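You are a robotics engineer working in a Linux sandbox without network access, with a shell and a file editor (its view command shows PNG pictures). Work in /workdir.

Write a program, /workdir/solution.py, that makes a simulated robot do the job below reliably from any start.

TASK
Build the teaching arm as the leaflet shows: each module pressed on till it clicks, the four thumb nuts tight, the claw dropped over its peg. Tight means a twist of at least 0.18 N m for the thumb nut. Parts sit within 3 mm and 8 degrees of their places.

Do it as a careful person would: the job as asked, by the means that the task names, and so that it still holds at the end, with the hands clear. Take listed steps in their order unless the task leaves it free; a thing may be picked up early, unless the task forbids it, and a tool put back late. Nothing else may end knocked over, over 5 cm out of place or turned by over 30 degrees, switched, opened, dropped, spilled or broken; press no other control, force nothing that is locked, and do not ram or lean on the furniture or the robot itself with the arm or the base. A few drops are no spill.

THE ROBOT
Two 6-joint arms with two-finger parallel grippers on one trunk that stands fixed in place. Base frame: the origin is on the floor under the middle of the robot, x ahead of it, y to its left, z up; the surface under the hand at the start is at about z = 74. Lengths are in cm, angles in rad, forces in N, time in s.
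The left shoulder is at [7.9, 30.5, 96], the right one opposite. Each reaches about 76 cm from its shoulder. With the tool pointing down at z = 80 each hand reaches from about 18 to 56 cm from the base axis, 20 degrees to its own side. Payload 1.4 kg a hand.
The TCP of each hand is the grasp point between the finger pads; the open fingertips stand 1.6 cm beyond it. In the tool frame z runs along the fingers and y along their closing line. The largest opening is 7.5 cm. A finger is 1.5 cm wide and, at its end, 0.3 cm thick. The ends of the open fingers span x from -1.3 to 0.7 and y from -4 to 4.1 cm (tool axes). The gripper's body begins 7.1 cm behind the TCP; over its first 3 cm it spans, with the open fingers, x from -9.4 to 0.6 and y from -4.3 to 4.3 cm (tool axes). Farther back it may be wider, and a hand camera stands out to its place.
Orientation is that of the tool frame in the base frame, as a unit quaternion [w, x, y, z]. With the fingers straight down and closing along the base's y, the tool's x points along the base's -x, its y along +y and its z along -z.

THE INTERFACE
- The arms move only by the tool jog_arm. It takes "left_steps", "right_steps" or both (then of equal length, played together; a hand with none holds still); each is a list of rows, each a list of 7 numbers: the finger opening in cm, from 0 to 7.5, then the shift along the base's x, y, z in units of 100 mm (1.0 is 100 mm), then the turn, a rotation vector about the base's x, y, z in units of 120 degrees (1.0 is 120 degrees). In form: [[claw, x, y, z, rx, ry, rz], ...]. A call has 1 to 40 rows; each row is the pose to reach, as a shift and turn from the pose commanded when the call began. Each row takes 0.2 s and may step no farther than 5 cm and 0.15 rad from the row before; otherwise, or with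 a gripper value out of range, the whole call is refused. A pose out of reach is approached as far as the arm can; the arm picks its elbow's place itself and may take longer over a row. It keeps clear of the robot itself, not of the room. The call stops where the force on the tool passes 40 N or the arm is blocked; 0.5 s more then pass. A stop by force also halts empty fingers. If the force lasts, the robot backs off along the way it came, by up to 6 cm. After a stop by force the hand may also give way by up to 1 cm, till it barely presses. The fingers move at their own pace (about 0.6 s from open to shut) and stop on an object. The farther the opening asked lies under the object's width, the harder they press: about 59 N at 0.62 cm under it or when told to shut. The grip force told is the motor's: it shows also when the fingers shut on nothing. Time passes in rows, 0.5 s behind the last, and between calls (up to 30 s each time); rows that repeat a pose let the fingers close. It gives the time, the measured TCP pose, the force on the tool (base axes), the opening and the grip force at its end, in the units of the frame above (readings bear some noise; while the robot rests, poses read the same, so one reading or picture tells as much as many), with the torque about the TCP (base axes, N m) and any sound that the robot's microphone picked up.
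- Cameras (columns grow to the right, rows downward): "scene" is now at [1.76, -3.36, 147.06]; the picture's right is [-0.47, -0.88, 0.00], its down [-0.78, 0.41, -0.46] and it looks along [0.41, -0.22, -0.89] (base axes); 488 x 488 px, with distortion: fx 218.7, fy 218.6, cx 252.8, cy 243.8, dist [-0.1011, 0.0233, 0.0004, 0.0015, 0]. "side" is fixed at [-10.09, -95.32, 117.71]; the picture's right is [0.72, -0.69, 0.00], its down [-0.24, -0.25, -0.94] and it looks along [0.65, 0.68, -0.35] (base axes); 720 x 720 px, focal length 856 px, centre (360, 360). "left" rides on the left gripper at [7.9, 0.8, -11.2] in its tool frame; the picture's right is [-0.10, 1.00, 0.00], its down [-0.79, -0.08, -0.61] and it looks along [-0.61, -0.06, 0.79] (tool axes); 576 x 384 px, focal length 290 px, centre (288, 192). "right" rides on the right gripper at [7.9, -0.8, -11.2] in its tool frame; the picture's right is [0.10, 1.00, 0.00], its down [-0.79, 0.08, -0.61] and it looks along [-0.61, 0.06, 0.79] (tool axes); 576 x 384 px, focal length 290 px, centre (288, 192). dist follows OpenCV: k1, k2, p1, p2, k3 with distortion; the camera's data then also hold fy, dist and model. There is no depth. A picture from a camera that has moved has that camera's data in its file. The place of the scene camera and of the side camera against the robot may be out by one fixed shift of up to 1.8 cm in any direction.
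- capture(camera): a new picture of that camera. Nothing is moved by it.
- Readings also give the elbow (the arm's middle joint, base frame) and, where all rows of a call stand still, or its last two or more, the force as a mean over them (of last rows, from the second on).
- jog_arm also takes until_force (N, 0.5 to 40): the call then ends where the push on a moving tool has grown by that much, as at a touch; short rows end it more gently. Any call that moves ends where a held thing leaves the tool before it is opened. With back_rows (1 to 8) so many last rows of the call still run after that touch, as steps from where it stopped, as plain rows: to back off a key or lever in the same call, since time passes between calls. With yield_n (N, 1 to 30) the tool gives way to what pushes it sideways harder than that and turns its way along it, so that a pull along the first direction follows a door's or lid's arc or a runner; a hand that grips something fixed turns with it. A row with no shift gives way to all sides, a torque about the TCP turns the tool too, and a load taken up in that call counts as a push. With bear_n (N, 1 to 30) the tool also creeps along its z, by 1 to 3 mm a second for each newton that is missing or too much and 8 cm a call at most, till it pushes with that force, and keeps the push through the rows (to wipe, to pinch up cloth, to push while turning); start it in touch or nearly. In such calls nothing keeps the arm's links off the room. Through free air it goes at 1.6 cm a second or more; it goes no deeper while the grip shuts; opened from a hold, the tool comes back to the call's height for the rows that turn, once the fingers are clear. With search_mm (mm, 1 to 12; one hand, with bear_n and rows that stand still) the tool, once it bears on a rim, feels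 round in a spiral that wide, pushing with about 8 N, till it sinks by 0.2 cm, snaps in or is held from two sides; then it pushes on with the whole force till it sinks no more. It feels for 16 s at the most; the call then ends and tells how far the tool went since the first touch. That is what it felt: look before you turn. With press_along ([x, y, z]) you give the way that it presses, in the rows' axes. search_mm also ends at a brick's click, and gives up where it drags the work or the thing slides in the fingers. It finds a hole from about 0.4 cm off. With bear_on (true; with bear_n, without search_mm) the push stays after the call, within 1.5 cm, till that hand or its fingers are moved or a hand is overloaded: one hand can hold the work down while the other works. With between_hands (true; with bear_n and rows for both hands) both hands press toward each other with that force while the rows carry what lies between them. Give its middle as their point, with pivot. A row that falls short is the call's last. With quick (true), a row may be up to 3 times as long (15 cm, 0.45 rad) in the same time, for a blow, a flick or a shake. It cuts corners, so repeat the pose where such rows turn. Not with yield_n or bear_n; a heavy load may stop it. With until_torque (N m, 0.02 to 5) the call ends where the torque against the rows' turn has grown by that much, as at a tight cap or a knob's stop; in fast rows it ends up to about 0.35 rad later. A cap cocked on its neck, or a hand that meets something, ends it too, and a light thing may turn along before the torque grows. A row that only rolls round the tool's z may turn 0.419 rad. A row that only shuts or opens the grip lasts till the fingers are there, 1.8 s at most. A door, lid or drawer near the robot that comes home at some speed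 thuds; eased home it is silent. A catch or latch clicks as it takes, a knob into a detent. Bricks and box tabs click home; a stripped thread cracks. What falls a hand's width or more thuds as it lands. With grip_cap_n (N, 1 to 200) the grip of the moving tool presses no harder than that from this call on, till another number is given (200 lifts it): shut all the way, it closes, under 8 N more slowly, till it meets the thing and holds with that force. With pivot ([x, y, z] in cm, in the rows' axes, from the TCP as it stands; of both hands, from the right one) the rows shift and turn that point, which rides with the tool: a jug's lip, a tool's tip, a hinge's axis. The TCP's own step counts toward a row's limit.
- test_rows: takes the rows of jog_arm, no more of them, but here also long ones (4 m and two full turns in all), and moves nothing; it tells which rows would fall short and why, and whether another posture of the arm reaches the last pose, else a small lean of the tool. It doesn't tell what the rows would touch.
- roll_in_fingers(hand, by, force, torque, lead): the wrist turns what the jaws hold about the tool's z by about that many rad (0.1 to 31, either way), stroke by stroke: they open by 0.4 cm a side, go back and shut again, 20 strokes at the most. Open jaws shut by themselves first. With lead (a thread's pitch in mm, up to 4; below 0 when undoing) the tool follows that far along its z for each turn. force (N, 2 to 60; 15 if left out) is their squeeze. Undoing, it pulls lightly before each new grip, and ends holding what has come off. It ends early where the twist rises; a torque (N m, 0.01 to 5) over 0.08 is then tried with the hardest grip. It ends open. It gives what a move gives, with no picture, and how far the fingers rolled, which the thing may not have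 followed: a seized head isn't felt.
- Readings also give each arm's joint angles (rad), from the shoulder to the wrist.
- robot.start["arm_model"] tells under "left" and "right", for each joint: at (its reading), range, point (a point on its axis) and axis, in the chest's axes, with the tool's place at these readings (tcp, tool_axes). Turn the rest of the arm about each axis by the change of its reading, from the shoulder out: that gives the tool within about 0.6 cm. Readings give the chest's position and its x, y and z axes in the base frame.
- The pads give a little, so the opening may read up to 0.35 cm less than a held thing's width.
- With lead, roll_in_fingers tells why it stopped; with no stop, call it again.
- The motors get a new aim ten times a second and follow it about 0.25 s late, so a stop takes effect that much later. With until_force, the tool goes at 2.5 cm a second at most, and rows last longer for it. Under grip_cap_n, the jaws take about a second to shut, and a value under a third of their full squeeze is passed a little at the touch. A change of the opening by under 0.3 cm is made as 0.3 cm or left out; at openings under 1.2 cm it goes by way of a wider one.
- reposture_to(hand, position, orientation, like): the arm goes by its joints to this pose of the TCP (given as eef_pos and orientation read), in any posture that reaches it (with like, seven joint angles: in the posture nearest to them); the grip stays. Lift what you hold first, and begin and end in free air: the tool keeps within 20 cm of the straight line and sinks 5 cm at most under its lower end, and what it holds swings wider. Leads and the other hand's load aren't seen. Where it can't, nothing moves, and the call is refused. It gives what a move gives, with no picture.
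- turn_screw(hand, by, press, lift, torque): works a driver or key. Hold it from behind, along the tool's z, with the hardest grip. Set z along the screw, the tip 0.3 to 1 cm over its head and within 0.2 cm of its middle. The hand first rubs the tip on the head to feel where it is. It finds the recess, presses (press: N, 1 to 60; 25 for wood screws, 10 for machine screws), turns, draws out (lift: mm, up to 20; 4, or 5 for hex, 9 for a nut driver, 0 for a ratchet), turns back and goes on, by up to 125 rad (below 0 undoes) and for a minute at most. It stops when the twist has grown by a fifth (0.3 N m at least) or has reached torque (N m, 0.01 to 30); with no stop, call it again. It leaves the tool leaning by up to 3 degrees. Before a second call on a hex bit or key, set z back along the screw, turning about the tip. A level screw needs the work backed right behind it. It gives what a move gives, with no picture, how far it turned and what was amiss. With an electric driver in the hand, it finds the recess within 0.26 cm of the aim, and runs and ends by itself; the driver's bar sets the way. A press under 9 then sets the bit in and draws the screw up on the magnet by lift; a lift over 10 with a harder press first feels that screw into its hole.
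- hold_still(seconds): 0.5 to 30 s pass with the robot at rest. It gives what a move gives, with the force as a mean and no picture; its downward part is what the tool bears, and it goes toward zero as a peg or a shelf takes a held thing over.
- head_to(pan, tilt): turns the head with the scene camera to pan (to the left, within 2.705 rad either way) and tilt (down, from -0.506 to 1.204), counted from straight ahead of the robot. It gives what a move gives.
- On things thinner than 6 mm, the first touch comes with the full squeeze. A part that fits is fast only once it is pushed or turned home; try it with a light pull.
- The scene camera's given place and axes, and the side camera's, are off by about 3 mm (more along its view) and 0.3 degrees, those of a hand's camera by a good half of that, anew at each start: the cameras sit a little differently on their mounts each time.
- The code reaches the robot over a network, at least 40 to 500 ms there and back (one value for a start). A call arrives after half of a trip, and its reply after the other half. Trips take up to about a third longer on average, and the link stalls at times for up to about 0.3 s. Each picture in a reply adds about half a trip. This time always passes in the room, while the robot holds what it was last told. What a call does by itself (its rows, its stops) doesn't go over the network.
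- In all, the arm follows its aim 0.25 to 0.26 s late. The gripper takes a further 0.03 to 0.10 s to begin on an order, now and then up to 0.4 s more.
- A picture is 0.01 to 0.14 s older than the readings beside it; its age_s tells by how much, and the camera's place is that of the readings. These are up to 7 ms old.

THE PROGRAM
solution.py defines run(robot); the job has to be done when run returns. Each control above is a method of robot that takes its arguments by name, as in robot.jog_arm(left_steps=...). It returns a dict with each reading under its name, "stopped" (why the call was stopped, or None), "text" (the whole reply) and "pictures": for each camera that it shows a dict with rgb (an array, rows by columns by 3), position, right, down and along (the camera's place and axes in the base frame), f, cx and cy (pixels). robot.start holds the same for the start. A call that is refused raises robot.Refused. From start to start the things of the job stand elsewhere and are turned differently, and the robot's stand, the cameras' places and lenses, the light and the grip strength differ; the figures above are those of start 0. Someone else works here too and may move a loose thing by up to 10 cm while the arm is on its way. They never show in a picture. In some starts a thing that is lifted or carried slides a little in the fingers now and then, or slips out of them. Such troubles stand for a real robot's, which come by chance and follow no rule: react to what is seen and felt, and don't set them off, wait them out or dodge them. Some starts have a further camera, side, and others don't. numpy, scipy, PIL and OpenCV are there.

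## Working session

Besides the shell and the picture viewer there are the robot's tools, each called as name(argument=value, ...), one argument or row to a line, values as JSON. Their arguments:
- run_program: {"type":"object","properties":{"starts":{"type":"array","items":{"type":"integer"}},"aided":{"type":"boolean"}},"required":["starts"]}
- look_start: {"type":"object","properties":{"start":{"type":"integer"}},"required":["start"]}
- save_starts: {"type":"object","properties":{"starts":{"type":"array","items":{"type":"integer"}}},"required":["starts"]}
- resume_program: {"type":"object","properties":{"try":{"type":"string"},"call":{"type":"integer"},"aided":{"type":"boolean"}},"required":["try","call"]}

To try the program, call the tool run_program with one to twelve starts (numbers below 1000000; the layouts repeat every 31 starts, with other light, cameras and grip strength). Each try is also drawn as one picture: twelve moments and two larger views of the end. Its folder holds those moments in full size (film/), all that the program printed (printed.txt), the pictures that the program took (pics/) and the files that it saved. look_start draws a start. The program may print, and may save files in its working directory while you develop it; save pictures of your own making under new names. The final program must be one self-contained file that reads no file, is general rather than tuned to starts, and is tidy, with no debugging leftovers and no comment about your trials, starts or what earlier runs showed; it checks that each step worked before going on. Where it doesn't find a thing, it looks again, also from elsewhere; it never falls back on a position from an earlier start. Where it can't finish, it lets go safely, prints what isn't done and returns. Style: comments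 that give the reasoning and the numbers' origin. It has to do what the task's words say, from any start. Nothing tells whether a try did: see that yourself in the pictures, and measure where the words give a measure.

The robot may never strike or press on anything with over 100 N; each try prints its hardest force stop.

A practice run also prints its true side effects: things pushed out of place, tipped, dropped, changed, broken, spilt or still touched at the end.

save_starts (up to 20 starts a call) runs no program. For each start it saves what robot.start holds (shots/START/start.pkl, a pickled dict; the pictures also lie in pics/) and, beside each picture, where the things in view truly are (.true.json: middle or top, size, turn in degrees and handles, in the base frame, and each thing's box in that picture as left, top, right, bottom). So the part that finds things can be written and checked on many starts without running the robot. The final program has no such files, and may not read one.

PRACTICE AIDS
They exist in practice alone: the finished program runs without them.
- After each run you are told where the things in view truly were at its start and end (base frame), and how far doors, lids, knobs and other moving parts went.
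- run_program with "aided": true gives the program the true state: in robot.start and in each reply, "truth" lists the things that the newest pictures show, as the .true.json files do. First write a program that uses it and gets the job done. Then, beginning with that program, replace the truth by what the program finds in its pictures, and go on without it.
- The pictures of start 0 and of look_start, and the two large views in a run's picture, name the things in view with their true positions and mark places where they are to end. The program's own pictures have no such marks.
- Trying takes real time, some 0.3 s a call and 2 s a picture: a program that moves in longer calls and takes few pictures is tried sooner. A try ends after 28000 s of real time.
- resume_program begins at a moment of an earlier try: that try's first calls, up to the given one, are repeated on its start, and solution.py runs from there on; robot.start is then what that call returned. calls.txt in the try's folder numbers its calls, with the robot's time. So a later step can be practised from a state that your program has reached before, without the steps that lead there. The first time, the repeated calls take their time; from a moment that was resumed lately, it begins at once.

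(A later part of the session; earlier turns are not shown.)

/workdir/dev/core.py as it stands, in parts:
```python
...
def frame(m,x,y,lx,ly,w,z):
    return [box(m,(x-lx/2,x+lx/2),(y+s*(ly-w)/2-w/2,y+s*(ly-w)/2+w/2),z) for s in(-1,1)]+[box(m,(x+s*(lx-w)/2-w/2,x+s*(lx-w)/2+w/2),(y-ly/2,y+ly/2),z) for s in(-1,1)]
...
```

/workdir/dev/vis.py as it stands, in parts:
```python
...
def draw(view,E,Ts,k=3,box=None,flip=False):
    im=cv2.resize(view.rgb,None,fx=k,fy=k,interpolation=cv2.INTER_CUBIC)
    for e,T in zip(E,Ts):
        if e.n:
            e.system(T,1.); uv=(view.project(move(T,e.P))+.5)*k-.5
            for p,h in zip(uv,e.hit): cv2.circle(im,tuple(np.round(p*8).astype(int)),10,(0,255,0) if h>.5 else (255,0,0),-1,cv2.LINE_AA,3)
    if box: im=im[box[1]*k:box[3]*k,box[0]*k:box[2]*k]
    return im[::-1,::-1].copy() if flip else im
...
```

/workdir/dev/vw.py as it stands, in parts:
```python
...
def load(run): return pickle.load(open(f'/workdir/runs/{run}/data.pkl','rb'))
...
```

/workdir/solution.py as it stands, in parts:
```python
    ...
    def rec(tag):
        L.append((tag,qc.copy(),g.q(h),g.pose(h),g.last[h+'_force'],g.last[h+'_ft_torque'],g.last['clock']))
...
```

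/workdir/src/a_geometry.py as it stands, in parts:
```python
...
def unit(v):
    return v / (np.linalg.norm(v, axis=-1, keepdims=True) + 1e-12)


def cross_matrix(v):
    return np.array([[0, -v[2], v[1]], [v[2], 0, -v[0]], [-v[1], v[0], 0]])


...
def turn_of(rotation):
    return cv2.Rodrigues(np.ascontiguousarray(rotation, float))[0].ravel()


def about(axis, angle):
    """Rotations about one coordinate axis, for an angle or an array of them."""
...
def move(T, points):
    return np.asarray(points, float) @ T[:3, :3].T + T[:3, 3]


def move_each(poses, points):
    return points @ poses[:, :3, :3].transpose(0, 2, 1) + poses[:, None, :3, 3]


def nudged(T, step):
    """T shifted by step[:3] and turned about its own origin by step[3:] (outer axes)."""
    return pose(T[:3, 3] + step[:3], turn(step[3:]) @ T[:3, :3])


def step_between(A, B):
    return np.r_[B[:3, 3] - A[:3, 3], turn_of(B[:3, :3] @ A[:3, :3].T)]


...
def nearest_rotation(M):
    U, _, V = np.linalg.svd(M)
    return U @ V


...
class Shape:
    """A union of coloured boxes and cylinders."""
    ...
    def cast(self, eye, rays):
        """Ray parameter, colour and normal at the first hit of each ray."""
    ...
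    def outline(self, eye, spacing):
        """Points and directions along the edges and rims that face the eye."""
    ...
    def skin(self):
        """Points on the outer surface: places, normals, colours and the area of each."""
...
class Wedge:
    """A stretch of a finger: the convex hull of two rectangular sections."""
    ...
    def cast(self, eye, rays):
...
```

```bash
cd /workdir/dev; python -c "
import json
P=json.load(open('par.json')); P['leaflet'].update(a=1.08,h=30.,w=41.5); json.dump(P,open('par.json','w'))"
cd /workdir/src
cat > c_vision.py <<'E'


# ---------------------------------------------------------------- pictures

def colour_features(rgb):
    """Log red/green, log blue/green and log brightness: light and colour cast only shift them."""
    log = np.log(np.asarray(rgb, 'f4') + 10)
    return np.stack([log[..., 0] - log[..., 1], log[..., 2] - log[..., 1], log.mean(-1)], -1)


_d = json.load(open('/workdir/dev/col.json'))
TINT = np.array(_d['mu'], 'f4')
_COV = np.array(_d['cov']) + np.diag([.015, .015, .1]) ** 2
WHITEN = np.linalg.cholesky(np.linalg.inv(_COV)).astype('f4')
PEAK = np.log(np.linalg.det(WHITEN) / np.linalg.det(WHITEN[ANY]))


def misfit(features, colour):
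    z = np.einsum('...i,...ij->...j', features - TINT[colour], WHITEN[colour])
    return (z * z).sum(-1)


def likeness(features, colour):
    """Log likelihood of a colour against one drawn at random; long tails allow for shadows."""
    z = (features - TINT[colour]) @ WHITEN[colour]
    return (PEAK[colour] - 5 * np.log1p((z * z).sum(-1) / 7)).astype('f4')


class View:
    """One hand-camera picture, its colours taken relative to the blue of the table."""

    def __init__(self, picture, table_tint=None):
        self.rgb = picture['rgb'].astype('f4')
        self.size = np.array(self.rgb.shape[1::-1])
        self.focal = picture['f']
        self.centre = np.array([picture['cx'], picture['cy']]) - .5
        axes = np.array([picture['right'], picture['down'], picture['along']]).T
        self.reported = pose(picture['position'], nearest_rotation(axes))
        features = colour_features(cv2.GaussianBlur(self.rgb, (0, 0), .6))
        if table_tint is None:
            sample = features[::4, ::4].reshape(-1, 3)
            blueness = sample[:, 1] - sample[:, 0]
            table_tint = np.median(sample[(blueness > .3) & (blueness < .75)
                                          & (sample[:, 2] > 4.2)], 0)
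        self.table_tint = table_tint
        self.features = features - table_tint

    def project(self, points):
        return points[..., :2] / np.maximum(points[..., 2:], .5) * self.focal + self.centre

    def rays(self, pixels):
        flat = (pixels.reshape(-1, 2) - self.centre) / self.focal
        return np.c_[flat, np.ones(len(flat))]

    def inside(self, pixels, margin=0):
        return ((pixels >= margin) & (pixels < self.size - 1 - margin)).all(-1)


def sample(image, pixels):
    return cv2.remap(image, pixels.astype('f4'), None, cv2.INTER_LINEAR,
                     borderMode=cv2.BORDER_REPLICATE)


class Edges:
    """The visible edge points of one shape, each with up to three steps in the picture near it."""

    def __init__(self, view, items, k, table, reach):
        self.view, self.count = view, 0
        shape, T = items[k]
        eye = -T[:3, 3] @ T[:3, :3]
        spacing = 4 * max(np.linalg.norm(eye - shape.middle), 8) / view.focal
        points, directions = shape.outline(eye, spacing)
        seen = move(T, points)
        pixels = view.project(seen)
        tangent = view.project(move(T, points + .02 * directions)) - pixels
        keep = (seen[:, 2] > 3) & view.inside(pixels, 4)
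        keep &= np.linalg.norm(tangent, axis=1) * seen[:, 2] > .005 * view.focal
        if keep.sum() < 6:
            return
        self.owners = shape.owners[keep]
        points, z, pixels, tangent = points[keep], seen[keep, 2:], pixels[keep], unit(tangent[keep])
        normal = tangent[:, ::-1] * [1, -1]

        # Rays to both sides of each point tell whether it shows, and between which colours.
        beside = pixels[:, None] + np.array([[-2.2], [-.4], [.4], [2.2]]) * normal[:, None]
        depth, colour, facing, item = (a.reshape(len(z), 4, *a.shape[1:])
                                       for a in cast(items, view.rays(beside), table))
        left, right = colour[:, 1], colour[:, 2]
        keep = (depth[:, 1:3] > z - .25).all(1)
        keep &= ((item[:, 1:3] == k) & (depth[:, 1:3] < z + .35)).any(1)
        keep &= ~((item != k) & (depth < z - .3)).any(1)
        keep &= (left != right) | ((facing[:, 1] * facing[:, 2]).sum(1) < .8)
        if keep.sum() < 6:
            return
        self.owners = self.owners[keep]
        self.points, self.pixels, self.normal = points[keep], pixels[keep], normal[keep]
        self.count = len(self.points)
        left, right, colour = left[keep], right[keep], colour[keep]
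        self.left, self.right = left, right
        vague = np.isin(left, (ANY, STEEL)) | np.isin(right, (ANY, STEEL))
        narrow = (colour[:, 0] != left) | (colour[:, 3] != right)
        self.trust = (np.where(left == right, .25, 1) * np.where(narrow, .4, 1)
                      * np.where(vague, .5, 1))
        self._match(tangent[keep], left, right, vague, reach)

    def _match(self, tangent, left, right, vague, reach):
        """Scores every step along each normal by its strength and the colours to its sides."""
        offsets = np.arange(-reach - 2, reach + 2.1, .5)
        line = self.pixels[:, None] + offsets[:, None] * self.normal[:, None]
        profile = sum(sample(self.view.rgb, line + s * tangent[:, None]) for s in (-1.2, 0, 1.2))
        rise = (profile[:, 5:-3] - profile[:, 3:-5]) / 3
        strength = np.sqrt(rise.mean(-1) ** 2 + .5 * rise.var(-1))
        features = sample(self.view.features, line)
        fit = 1 / (1 + (misfit(features[:, :-8], left[:, None]) / 45) ** 2)
        fit /= 1 + (misfit(features[:, 8:], right[:, None]) / 45) ** 2
        weight = np.array([2, 2, 1.])
        wanted = (TINT[right] - TINT[left]) * weight
        got = (features[:, 7:-1] - features[:, 1:-7]) * weight
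        agreement = np.clip(.2 + 1.3 * (unit(got) * unit(wanted)[:, None]).sum(-1), 0, 1)
        distinct = ~vague & (np.linalg.norm(wanted, axis=1) > .3)
        score = fit * np.where(distinct[:, None], agreement, .6) / (1 + (8 / (strength + .1)) ** 2)
        before, at, after = strength[:, :-2], strength[:, 1:-1], strength[:, 2:]
        score = score[:, 1:-1] * ((at >= before) & (at > after))
        vertex = np.clip(.5 * (before - after) / np.minimum(before - 2 * at + after, -1e-6), -1, 1)
        best = np.argsort(-score, 1)[:, :3]
        self.weights = np.take_along_axis(score, best, 1)
        self.offsets = np.take_along_axis(offsets[5:-5] + .5 * vertex, best, 1)

    def system(self, T, blur):
        """Residuals, weights and slopes for a step of the shape, given as T in camera axes."""
        seen = move(T, self.points)
        shift = ((self.view.project(seen) - self.pixels) * self.normal).sum(1)
        residuals = self.offsets - shift[:, None]
        weights = self.weights * np.exp(-.5 * (residuals / blur) ** 2)
        total = weights.sum(1)
        self.hit = total / (total + .15)
        lateral = self.normal * self.view.focal / seen[:, 2:]
        slope = np.c_[lateral, -(lateral * seen[:, :2]).sum(1) / seen[:, 2]]
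        return ((weights * residuals).sum(1) / (total + 1e-12), self.hit * self.trust,
                np.c_[slope, np.cross(seen - T[:3, 3], slope)])

    def support(self):
        """The share of the expected edges that the picture bears out."""
        return self.hit @ self.trust / self.trust.sum()


class Evidence:
    """How much better each colour explains each pixel than what is known to be there."""

    CELL = 2

    def __init__(self, view, camera, items):
        self.view, self.camera, self.to_camera = view, camera, inv(camera)
        width, height = view.size
        self.pixels = np.stack(np.meshgrid(np.arange(0, width, self.CELL),
                                           np.arange(0, height, self.CELL)), -1)
        features = view.features[::self.CELL, ::self.CELL]
        self.like = np.stack([likeness(features, c) for c in range(len(TINT))])
        self.like[ANY] = 0
        # Beyond the table's rim anything may show, so nothing counts there.
        blue = cv2.morphologyEx((self.like[TABLE] > 2).astype('u1'), cv2.MORPH_OPEN,
                                np.ones((5, 5)))
        self.on_table = np.zeros_like(blue)
        if blue.any():
            cv2.fillConvexPoly(self.on_table, cv2.convexHull(cv2.findNonZero(blue)), 1)
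        self.back = np.maximum(self.like[TABLE], 0)
        self.depth = np.full(self.back.shape, np.inf)
        self.explain(items)

    def explain(self, items):
        """Takes known things (shape, pose in the base frame) out of the running."""
        depth, colour, _, item = (a.reshape(self.back.shape + a.shape[1:]) for a in cast(
            [(s, self.to_camera @ T) for s, T in items], self.view.rays(self.pixels),
            self.to_camera @ pose(UP * TABLE_Z)))
        for c in np.unique(colour[item >= 0]):
            covered = (colour == c) & (item >= 0)
            grown = cv2.dilate(covered.astype('u1'), np.ones((3, 3))) > 0
            self.back[grown] = np.maximum(self.back, self.like[WHITE if c == ANY else c])[grown]
        self.depth = np.minimum(self.depth, np.where(item >= 0, depth, np.inf))

    def score(self, shape, poses):
        """Gain per pose, summed over the shape's surface (cm2), and the area that shows."""
        places, normals, colours, areas = shape.skin()
        seen = self.to_camera @ poses
        points = move_each(seen, places).astype('f4')
        outward = normals @ seen[:, :3, :3].transpose(0, 2, 1)
        weight = areas * np.maximum(-(outward * unit(points)).sum(-1), 0)
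        pixels = self.view.project(points)
        inside = self.view.inside(pixels, 1) & (points[..., 2] > 3)
        u, v = np.moveaxis((pixels * inside[..., None] / self.CELL + .5).astype(int), -1, 0)
        weight *= inside & (self.depth[v, u] > points[..., 2] - .5)
        gain = np.clip(self.like[colours, v, u] - self.back[v, u], -3, 3) * (colours != ANY)
        return (gain * weight).sum(1), weight.sum(1)

    def spots(self, shape, height):
        """Places at this height where some colour of the shape lies unexplained."""
        _, _, colours, areas = shape.skin()
        main = [c for c in set(colours) - {ANY} if areas[colours == c].sum() > .12 * areas.sum()]
        free = (self.like[main].max(0) - self.back > 1.5) & (self.on_table > 0)
        free = cv2.morphologyEx(free.astype('u1'), cv2.MORPH_OPEN, np.ones((2, 2))) > 0
        rays = self.view.rays(self.pixels[free]) @ self.camera[:3, :3].T
        rays = rays[rays[:, 2] < -.2]
        return self.camera[:3, 3] + rays * (height - self.camera[2, 3]) / rays[:, 2:]
E
cat > d_belief.py <<'E'


# ---------------------------------------------------------------- what is where

class Filter:
    """One Kalman filter over both arms' reading errors and the poses of all things."""

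    def __init__(self):
        self.cov = np.zeros((0, 0))
        self.members = []

    def enrol(self, member, spread):
        old = len(self.cov)
        self.cov = np.pad(self.cov, (0, len(spread)))
        member.index = np.arange(old, len(self.cov))
        self.members.append(member)
        self.loosen(member, spread)

    def loosen(self, member, spread, axes=None):
        """Adds uncertainty, along the member's own axes if these are given."""
        noise = np.diag(np.square(spread))
        if axes is not None:
            both = np.kron(np.eye(2), axes)
            noise = both @ noise @ both.T
        self.cov[np.ix_(member.index, member.index)] += noise

    def fade(self, member, keep, spread):
        """Keeps this share of what was known about the member; the rest becomes fresh doubt."""
        self.cov[member.index] *= keep
        self.cov[:, member.index] *= keep
        self.loosen(member, np.sqrt(1 - keep ** 2) * np.asarray(spread))

    def shift(self, step):
        for member in self.members:
            member.shift(step[member.index])

    def observe(self, slopes, residual, spread):
        innovation = slopes @ self.cov @ slopes.T + np.diag(np.square(spread))
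        gain = np.linalg.solve(innovation, slopes @ self.cov).T
        self.shift(gain @ residual)
        self.settle(gain @ slopes @ self.cov)

    def settle(self, drop):
        self.cov -= drop
        self.cov = (self.cov + self.cov.T) / 2

    def spread(self, slopes):
        return np.sqrt(np.maximum(((slopes @ self.cov) * slopes).sum(1), 0))


class Frame:
    """An uncertain pose within a parent frame (None: the robot's base frame)."""

    def __init__(self, kalman, parent, local, spread):
        self.kalman, self.parent, self.local = kalman, parent, local
        kalman.enrol(self, spread)

    def shift(self, step):
        self.local = nudged(self.local, step)

    @property
    def pose(self):
        return self.parent.pose @ self.local if self.parent else self.local

    def locate(self):
        """The pose in the base frame and its slopes with respect to the filter's state."""
        T, slopes = (self.parent.locate() if self.parent
                     else (np.eye(4), np.zeros((6, len(self.kalman.cov)))))
        R = T[:3, :3]
        slopes[:3] -= cross_matrix(R @ self.local[:3, 3]) @ slopes[3:]
        slopes[:3, self.index[:3]] += R
        slopes[3:, self.index[3:]] += R
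        return T @ self.local, slopes

    def within(self, other):
        """As locate, but in the axes of another frame."""
        return relative(other.locate(), self.locate()) if other else self.locate()

    def attach(self, parent):
        """Rides with a new parent from now on, without moving."""
        self.local, slopes = self.within(parent)
        self.parent = parent
        cov = self.kalman.cov
        cov[self.index] = slopes @ cov
        cov[:, self.index] = cov @ slopes.T

    def restart(self, parent, local, spread):
        self.parent, self.local = parent, local
        self.kalman.fade(self, 0, spread)

    def insist(self, other, wanted, spread):
        """Feeds in that the pose within the other frame is the wanted one (inf: not known)."""
        T, slopes = self.within(other)
        known = np.isfinite(spread)
        self.kalman.observe(slopes[known], step_between(T, wanted)[known], np.array(spread)[known])

    def rides_on(self, other):
        return self.parent is other or (isinstance(self.parent, Frame)
                                        and self.parent.rides_on(other))


def relative(outer, inner):
    (A, slopes_a), (B, slopes_b) = outer, inner
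    slopes = slopes_b - slopes_a
    slopes[:3] += cross_matrix(B[:3, 3] - A[:3, 3]) @ slopes_a[3:]
    R = A[:3, :3].T
    return inv(A) @ B, np.vstack([R @ slopes[:3], R @ slopes[3:]])


def spread6(across, up, lean, yaw):
    return np.array([across, across, up, lean * DEG, lean * DEG, yaw * DEG])


class Thing(Frame):
    def __init__(self, kalman, name):
        super().__init__(kalman, None, np.eye(4), np.zeros(6))
        self.name, self.kind = name, name.rstrip(' 1234')
        self.shape = SHAPES[self.kind]
        self.known = False
        self.support = None


def fit_edges(kalman, view, camera, things, others, ceiling=14.):
    """Pulls the filter's state until the edges of the things lie on those in the picture.

    Returns the step made, the fall in covariance that goes with it, and each thing's edges.
    others() gives what else may hide them, as (shape, pose in the base frame).
    """
    total, drop = np.zeros(len(kalman.cov)), np.zeros_like(kalman.cov)
    edges = {}
    while True:
        eye = camera.locate()
        to_camera = inv(eye[0])
        placed = [relative(eye, thing.locate()) for thing in things]
        items = [(thing.shape, T) for thing, (T, _) in zip(things, placed)]
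        items += [(shape, to_camera @ T) for shape, T in others()]
        table = to_camera @ pose(UP * TABLE_Z)
        edges, slopes, reaches = {}, [], []
        for k, (thing, (T, slope)) in enumerate(zip(things, placed)):
            doubt = np.sqrt(np.maximum(((slope @ (kalman.cov - drop)) * slope).sum(1), 0))
            play = doubt[:3].max() + .5 * thing.shape.radius * doubt[3:].max()
            distance = max(np.linalg.norm(move(T, thing.shape.middle)), 8)
            reach = np.ceil(np.clip(2.5 + 2.5 * play * view.focal / distance, 3, ceiling))
            found = Edges(view, items, k, table, reach)
            if found.count:
                edges[thing] = found
                slopes.append(slope)
                reaches.append(reach)
        if not edges:
            return total, drop, edges
        slopes = np.vstack(slopes)
        spread = kalman.cov @ slopes.T
        prior = slopes @ spread
        for share in np.geomspace(.6, .25, 5):
            to_camera = inv(camera.pose)
            info, pull = np.zeros_like(prior), np.zeros(len(prior))
            for k, ((thing, found), reach) in enumerate(zip(edges.items(), reaches)):
                T = to_camera @ thing.pose
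                blur = share * reach
                residual, weight, slope = found.system(T, blur)
                weighted = slope.T * weight / (1.3 * blur) ** 2
                # Blur and bevels bias all edges of a thing alike, which caps what they can tell.
                distance = np.linalg.norm(T[:3, 3])
                ray = T[:3, 3] / distance
                floor = np.diag([(.25 * distance / view.focal) ** 2] * 3
                                + [(distance / view.focal * .3 / thing.shape.radius) ** 2] * 3)
                floor[:3, :3] += np.outer(ray, ray) * (
                    .2 * distance ** 2 / view.focal / thing.shape.radius) ** 2
                damping = np.linalg.inv(np.eye(6) + weighted @ slope @ floor)
                rows = slice(6 * k, 6 * k + 6)
                info[rows, rows] = damping @ weighted @ slope
                pull[rows] = damping @ weighted @ residual
            gain = spread @ np.linalg.inv(np.eye(len(prior)) + info @ prior)
            step = gain @ (pull + info @ (slopes @ total))
            kalman.shift(step - total)
            total = step
        drop = gain @ info @ spread.T
        if max(reaches) <= 4:
            break
        ceiling = max(4., np.ceil(max(reaches) / 2))
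    to_camera = inv(camera.pose)
    for thing, found in edges.items():
        found.system(to_camera @ thing.pose, 1.)
    return total, drop, edges
E
cat > e_arm.py <<'E'


# ---------------------------------------------------------------- the arms

JOINTS = [0, 1, 3, 4, 5, 6]                 # the third of the seven readings is a dummy
DOWN = np.diag([-1., 1., -1.])              # the tool pointing down, closing along y
WIDEST = 7.5

# A finger's sections along the tool's z: (z, x from, x to, thickness), from the hand pictures.
FINGER_SECTIONS = [(1.65, -.8, .25, .28), (-1., -2.8, .5, .72), (-5., -5.6, .4, 2.55),
                   (-7.1, -7.5, .4, 2.7)]


def finger_section(side, z, x0, x1, thickness):
    return [(x, side * y, z) for x in (x0, x1) for y in (0, thickness)]


FINGERS = {side: [Wedge(finger_section(side, *a), finger_section(side, *b))
                  for a, b in zip(FINGER_SECTIONS, FINGER_SECTIONS[1:])] for side in SIDES}
PALM = Shape([box(FINGER, (-9.4, .6), 13., (-9., -6.))])


def tool_axes(heading, tilt):
    """Fingers down, then swung by tilt about their closing line toward the heading."""
    return about(2, heading) @ about(1, -np.asarray(tilt, float)) @ DOWN


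class Arm:
    """Kinematics and reading errors of one arm, and the moves that it makes.

    Joint angles are kept in one convention for both arms: swing, shoulder, elbow, wrist pitch,
    wrist yaw and roll, the last two being zero with the tool in the arm's plane.
    """

    # The readings' errors: six joint offsets, the sag of four joints under weight, and a shift.
    ERROR_SPREAD = [.035] * 6 + [.035] * 4 + [.5] * 3
    # What that model leaves over, and the joint travel (rad) after which it is a new draw.
    SLACK, SLACK_TRAVEL = np.array([.07] * 3 + [.25 * DEG] * 3), .6
    # Friction makes each joint stop about this far short of its command.
    STICTION = np.array([.1, .35, .15, .5, .4, .35]) * DEG

    def __init__(self, robot, side, kalman):
        self.robot, self.side, self.kalman = robot, side, kalman
        model = robot.start['arm_model'][side]
        chest = np.array(robot.start['chest position'])
        points, axes = np.array(model['point'])[JOINTS] + chest, np.array(model['axis'])[JOINTS]
        tool = pose(chest + model['tcp'], nearest_rotation(np.array(model['tool_axes']).T))
        outward = unit((points[1] - points[0]) * [1, 1, 0])
        self.signs = np.sign([axes[0, 2], 1, 1, 1, -axes[4] @ outward, axes[5] @ tool[:3, 2]])
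        self.zero = np.array([0, 0, 0, 0, np.pi / 2, 0])
        limits = self.signs * (np.array(model['range'])[JOINTS].T - self.zero)
        self.limits = np.sort(limits, 0)
        q = self.signs * (np.array(model['at'])[JOINTS] - self.zero)
        # Links as complex numbers (up + i outward), each for a joint angle of zero.
        wrist = points[4] + axes[4] * ((points[5] - points[4]) @ axes[4])
        chain = np.vstack([points[:4], wrist])
        self.links = (np.diff(chain @ UP + 1j * chain @ outward)
                      * np.exp(-1j * np.r_[0, np.cumsum(q[1:4])]))
        self.foot, self.grip_offset = points[0], (tool[:3, 3] - wrist) @ tool[:3, :3]

        self.q, self.aim = q, q
        self.opening = self.gap = WIDEST
        self.errors = np.zeros(len(self.ERROR_SPREAD))
        kalman.enrol(self, self.ERROR_SPREAD)
        self.tool = Frame(kalman, self, np.eye(4), self.SLACK)
        view = View(robot.start['pictures'][side])
        self.reported_mount = inv(tool) @ view.reported
        self.camera = Frame(kalman, self.tool, self.reported_mount, [.15] * 3 + [.3 * DEG] * 3)
        self.table_tint = None
        self.held = None

    # ---- kinematics

    def skeleton(self, q):
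        """Tool poses, and the places of foot, shoulder, elbow, wrist and wrist centre."""
        q = np.asarray(q)
        pitch = np.concatenate([0 * q[..., :1], np.cumsum(q[..., 1:4], -1)], -1)
        plane = np.cumsum(self.links * np.exp(1j * pitch), -1)
        plane = np.concatenate([0 * plane[..., :1], plane], -1)[..., None]
        swing = about(2, q[..., 0])
        joints = self.foot + plane.real * UP + plane.imag * swing[..., None, :, 0]
        R = (swing @ about(1, pitch[..., 3] - np.pi) @ about(0, -q[..., 4])
             @ about(2, -q[..., 5]) @ DOWN)
        return pose(joints[..., 4, :] + R @ self.grip_offset, R), joints

    def forward(self, q):
        return self.skeleton(q)[0]

    def inverse(self, T):
        """Elbow-up joint angles for poses as the motors read them; NaN where out of reach."""
        wrist = T[..., :3, 3] - T[..., :3, :3] @ self.grip_offset - self.foot
        swing = np.arctan2(wrist[..., 1], wrist[..., 0])
        M = about(2, -swing) @ T[..., :3, :3] @ DOWN
        pitch = np.arctan2(M[..., 0, 2], M[..., 2, 2]) + np.pi
        yaw = np.arcsin(np.clip(M[..., 1, 2], -1, 1))
        roll = -np.arctan2(M[..., 1, 0], M[..., 1, 1])
        column, upper, fore, hand = self.links
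        reach = (wrist[..., 2] + 1j * np.hypot(wrist[..., 0], wrist[..., 1])
                 - column - hand * np.exp(1j * pitch))
        cosine = (abs(reach) ** 2 - abs(upper) ** 2 - abs(fore) ** 2) / (2 * abs(upper * fore))
        elbow = np.arccos(np.where(abs(cosine) < 1, cosine, np.nan)) - np.angle(fore / upper)
        shoulder = np.angle(reach) - np.angle(upper + fore * np.exp(1j * elbow))
        return np.stack([swing, shoulder, elbow, pitch - shoulder - elbow, yaw, roll], -1)

    def room(self, q):
        """The least angle by which joints may still turn; the elbow counts as ending straight."""
        straight = -np.angle(self.links[2] / self.links[1])
        room = np.minimum(q - self.limits[0], self.limits[1] - q).min(-1)
        return np.nan_to_num(np.minimum(room, .5 * (q[..., 2] - straight)), nan=-1.)

    def jacobian(self, q):
        T, joints = self.skeleton(q)
        swing = about(2, q[0])
        yaw_axis = -(swing @ about(1, q[1:4].sum() - np.pi))[:, 0]
        axes = np.array([UP, swing[:, 1], swing[:, 1], swing[:, 1], yaw_axis, T[:3, 2]])
        return np.vstack([np.cross(axes, T[:3, 3] - joints[[0, 1, 2, 3, 4, 4]]).T, axes.T])

    def sag(self, q):
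        """The pattern of the weight's torque on the joints that it bends."""
        T, joints = self.skeleton(q)
        swing = about(2, q[0])
        out, hand = joints @ swing[:, 0], move(T, [-4.4, 0, -14.])
        lever = hand @ swing[:, 0] - out
        sideways = (hand - joints[4]) @ swing[:, 1] * np.cos(q[1:4].sum() - np.pi)
        return np.array([lever[1] + (out[2] - out[1]) + .7 * (out[3] - out[1]),
                         lever[2] + .7 * (out[3] - out[2]), lever[3], sideways]) / 50

    def bent(self, q):
        return q + self.errors[:6] + np.r_[0, self.sag(q) * self.errors[6:10], 0]

    def true_pose(self, q):
        return pose(self.errors[10:]) @ self.forward(self.bent(q))

    def joints_for(self, T):
        """The readings at which the tool truly has this pose."""
        bent = self.inverse(pose(-self.errors[10:]) @ T @ inv(self.tool.local))
        q = bent
        for _ in range(3):
            q = q + bent - self.bent(q)
        return q

    # ---- the filter's side

    @property
    def pose(self):
        return self.true_pose(self.q)

    def locate(self):
        slopes = np.zeros((6, len(self.kalman.cov)))
        J = self.jacobian(self.bent(self.q))
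        slopes[:, self.index] = np.c_[J, J[:, 1:5] * self.sag(self.q), np.eye(6)[:, :3]]
        return self.pose, slopes

    def shift(self, step):
        self.errors = self.errors + step

    def arrive(self, T):
        """Takes in a new reading of the tool's pose."""
        q = self.inverse(T)
        if np.isfinite(q).all():
            keep = np.exp(-np.abs(q - self.q).sum() / self.SLACK_TRAVEL)
            self.kalman.fade(self.tool, keep, self.SLACK)
            self.tool.local = nudged(np.eye(4), keep * step_between(np.eye(4), self.tool.local))
            self.q = q

    def read(self, reply):
        q = self.signs * (np.array(reply[self.side + '_joint angles'])[JOINTS] - self.zero)
        self.arrive(pose(reply[self.side + '_eef_pos'], self.forward(q)[:3, :3]))
        self.gap = reply[self.side + '_finger_gap']
        self.force = np.array(reply[self.side + '_force'])
        self.torque = np.array(reply[self.side + '_ft_torque'])
        return reply

    def capture(self):
        view = View(self.robot.capture(camera=self.side)['pictures'][self.side], self.table_tint)
        self.table_tint = view.table_tint
        self.arrive(view.reported @ inv(self.reported_mount))
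        return view

    def hand_items(self):
        T = self.tool.pose
        return [(wedge, T @ pose((0, side * self.gap / 2, 0)))
                for side in SIDES for wedge in FINGERS[side]] + [(PALM, T)]

    # ---- moving

    def jog(self, path, openings=None, **options):
        """Plays joint angles row by row; the rows count from the last command."""
        poses = self.forward(np.array(path))
        openings = [self.opening] * len(poses) if openings is None else openings
        for first in range(0, len(poses), 40):
            start = self.forward(self.aim)
            rows = [[float(opening), *(step_between(start, T) / ([10] * 3 + [120 * DEG] * 3)).tolist()]
                    for T, opening in zip(poses[first:first + 40], openings[first:])]
            reply = self.read(self.robot.jog_arm(**{self.side + '_steps': rows}, **options))
            self.aim, self.opening = np.array(path[first + len(rows) - 1]), rows[-1][0]
            if reply['stopped']:
                self.aim = self.q
                break
        return reply

    def between(self, start, end, stride):
        """Joint angles from start (left out) to end, the tool making at most this stride."""
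        poses = self.forward(np.linspace(start, end, 9))
        steps = np.array([step_between(a, b) for a, b in zip(poses, poses[1:])])
        count = 8 * max(np.linalg.norm(steps[:, :3], axis=1).max() / stride,
                        np.linalg.norm(steps[:, 3:], axis=1).max() / min(.13, .045 * stride))
        return list(np.linspace(start, end, max(1, int(np.ceil(count))) + 1)[1:])
E
cat > /workdir/dev/mk.py <<'E'
# builds solution.py for practice: library + recorder + a main file
import sys,glob
parts=[open(f).read() for f in sorted(glob.glob('/workdir/src/[a-z]_*.py'))]
open('/workdir/dev/lib.py','w').write(''.join(parts))
if len(sys.argv)>1:
    open('/workdir/solution.py','w').write(''.join(parts)+'\n'+open('/workdir/dev/rec.py').read()+'\n'+open(sys.argv[1]).read())
E
cat > /workdir/dev/rec.py <<'E'
import pickle, time, sys, traceback
class Recorder:
    """logs every call and reply (pictures by number)"""
    def __init__(s,robot):
        s.r=robot; s.start=robot.start; s.Refused=robot.Refused; s.n=0; s.f=open('calls.pkl','wb'); s.clock=robot.start.get('clock',0)
        pickle.dump(dict(robot.start),s.f)
    def __getattr__(s,name):
        if name.startswith('__'): raise AttributeError(name)
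        fn=getattr(s.r,name)
        def call(**kw):
            t=time.time(); r=fn(**kw); s.n+=1; s.clock=r.get('clock',s.clock)
            d=dict(r)
            if 'pictures' in d: d['pictures']={k:{a:(b if a!='rgb' else cv2.imencode('.png',b,[cv2.IMWRITE_PNG_COMPRESSION,1])[1]) for a,b in v.items()} for k,v in d['pictures'].items()}
            pickle.dump((s.n,name,kw,d,time.time()-t),s.f); s.f.flush(); return r
        return call
    def __reduce__(s): return (type(None),())
E
cat > /workdir/dev/m_survey.py <<'E'
def run(robot):
    robot=Recorder(robot); K=Filter(); arms={s:Arm(robot,s,K) for s in('left','right')}
    def go(a,p,h,t):
        q=a.inverse(pose(p,tool_axes(h*DEG,t*DEG))); assert a.room(q)>0,(p,q)
        r=a.jog(a.between(a.aim,q,4)+[q]); 
        if r['stopped']: print(r['stopped'])
    for s,g in(('right',-1),('left',1)):
        a=arms[s]; go(a,(30,42*g,99),20*g,5)
    for s,g in(('right',-1),('left',1)):
        a=arms[s]
        for p,h,t in(((33,-50,97),-15,0),((42,-52,97),-10,20),((42,-30,97),0,20),((34,-26,97),0,0),((34,-5,97),15,0),((42,-8,95),10,20)) if g<0 else (((33,42,97),10,0),((42,38,97),0,20),((42,15,97),-10,20),((34,18,97),-5,0),((33,-2,97),-20,5)):
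            go(a,p,h,t); a.capture()
        go(a,(30,42*g,99),20*g,5)
E
cd /workdir/dev; python mk.py m_survey.py; python -c "
from lib import *
import pickle
np.set_printoptions(precision=3,suppress=True,linewidth=200)
class R: start=pickle.load(open('/workdir/shots/3/start.pkl','rb'))
K=Filter()
for s in('left','right'):
    a=Arm(R,s,K); print(a.signs,a.links,a.grip_offset,a.limits); T=a.forward(a.q); print(T[:3,3],R.start[s+'_eef_pos'],a.inverse(T)-a.q, turn_of(T[:3,:3].T@nearest_rotation(np.array(R.start['arm_model'][s]['tool_axes']).T)))
    q=a.q+[.1,.2,-.1,-.4,.3,.5]; J=np.array([step_between(a.forward(q),a.forward(q+1e-4*e))/1e-4 for e in np.eye(6)]).T; print(abs(J-a.jacobian(q)).max(), a.inverse(a.forward(q))-q,a.sag(q))
    for p,h,t in (((33,-50,97),-15,0),((42,-52,97),-10,20),((42,-30,97),0,20),((34,-26,97),0,0),((34,-5,97),15,0),((42,-8,95),10,20)) if s=='right' else (((33,42,97),10,0),((42,38,97),0,20),((42,15,97),-10,20),((34,18,97),-5,0),((33,-2,97),-20,5)):
        print(a.room(a.inverse(pose(p,tool_axes(h*DEG,t*DEG)))))
for n,s in SHAPES.items(): print(n,len(s.skin()[0]),end=' ')
"
```

```text
[-1.  1.  1.  1. -1. -1.] [ 4.09 +2.j    26.403+0.004j 24.5  -5.998j  7.404-0.002j] [ 4.408 -0.005 16.627] [[-3.019 -1.536  0.035 -1.536 -1.536 -2.059]
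 [ 2.583  2.059  3.054  1.536  1.536  2.059]]
[25.429 46.422 95.95 ] [25.45, 46.46, 95.97] [-0. -0.  0.  0.  0. -0.] [-0.  0.  0.]
0.001528120029316682 [ 0. -0.  0.  0. -0.  0.] [ 1.291  0.898  0.057 -0.014]
0.22561586167518488
0.5721322865004794
0.5500247670345622
0.21657008723689808
0.06986238467896766
[1. 1. 1. 1. 1. 1.] [ 4.09 +1.998j 26.405+0.007j 24.495-5.992j  7.399-0.002j] [ 4.405 -0.001 16.628] [[-2.583 -1.536  0.035 -1.536 -1.536 -2.059]
 [ 3.019  2.059  3.054  1.536  1.536  2.059]]
[ 26.205 -45.395 101.6  ] [26.22, -45.38, 101.61] [ 0. -0.  0. -0.  0.  0.] [ 0. -0. -0.]
0.001575777984158755 [-0. -0.  0.  0.  0. -0.] [ 1.31   0.915  0.058 -0.015]
0.17238063909179369
0.48070472246697493
0.5891487802456967
0.23666830263872707
0.08729774762730114
0.5601234588696111
base 674 battery 382 board 441 radio 372 servo 403 spacer 247 nut 312 deck 352 stand 358 tray 322 disc 300 shoulder 436 upper 554 elbow 436 forearm 298 head 417 claw 272 leaflet 899 
```

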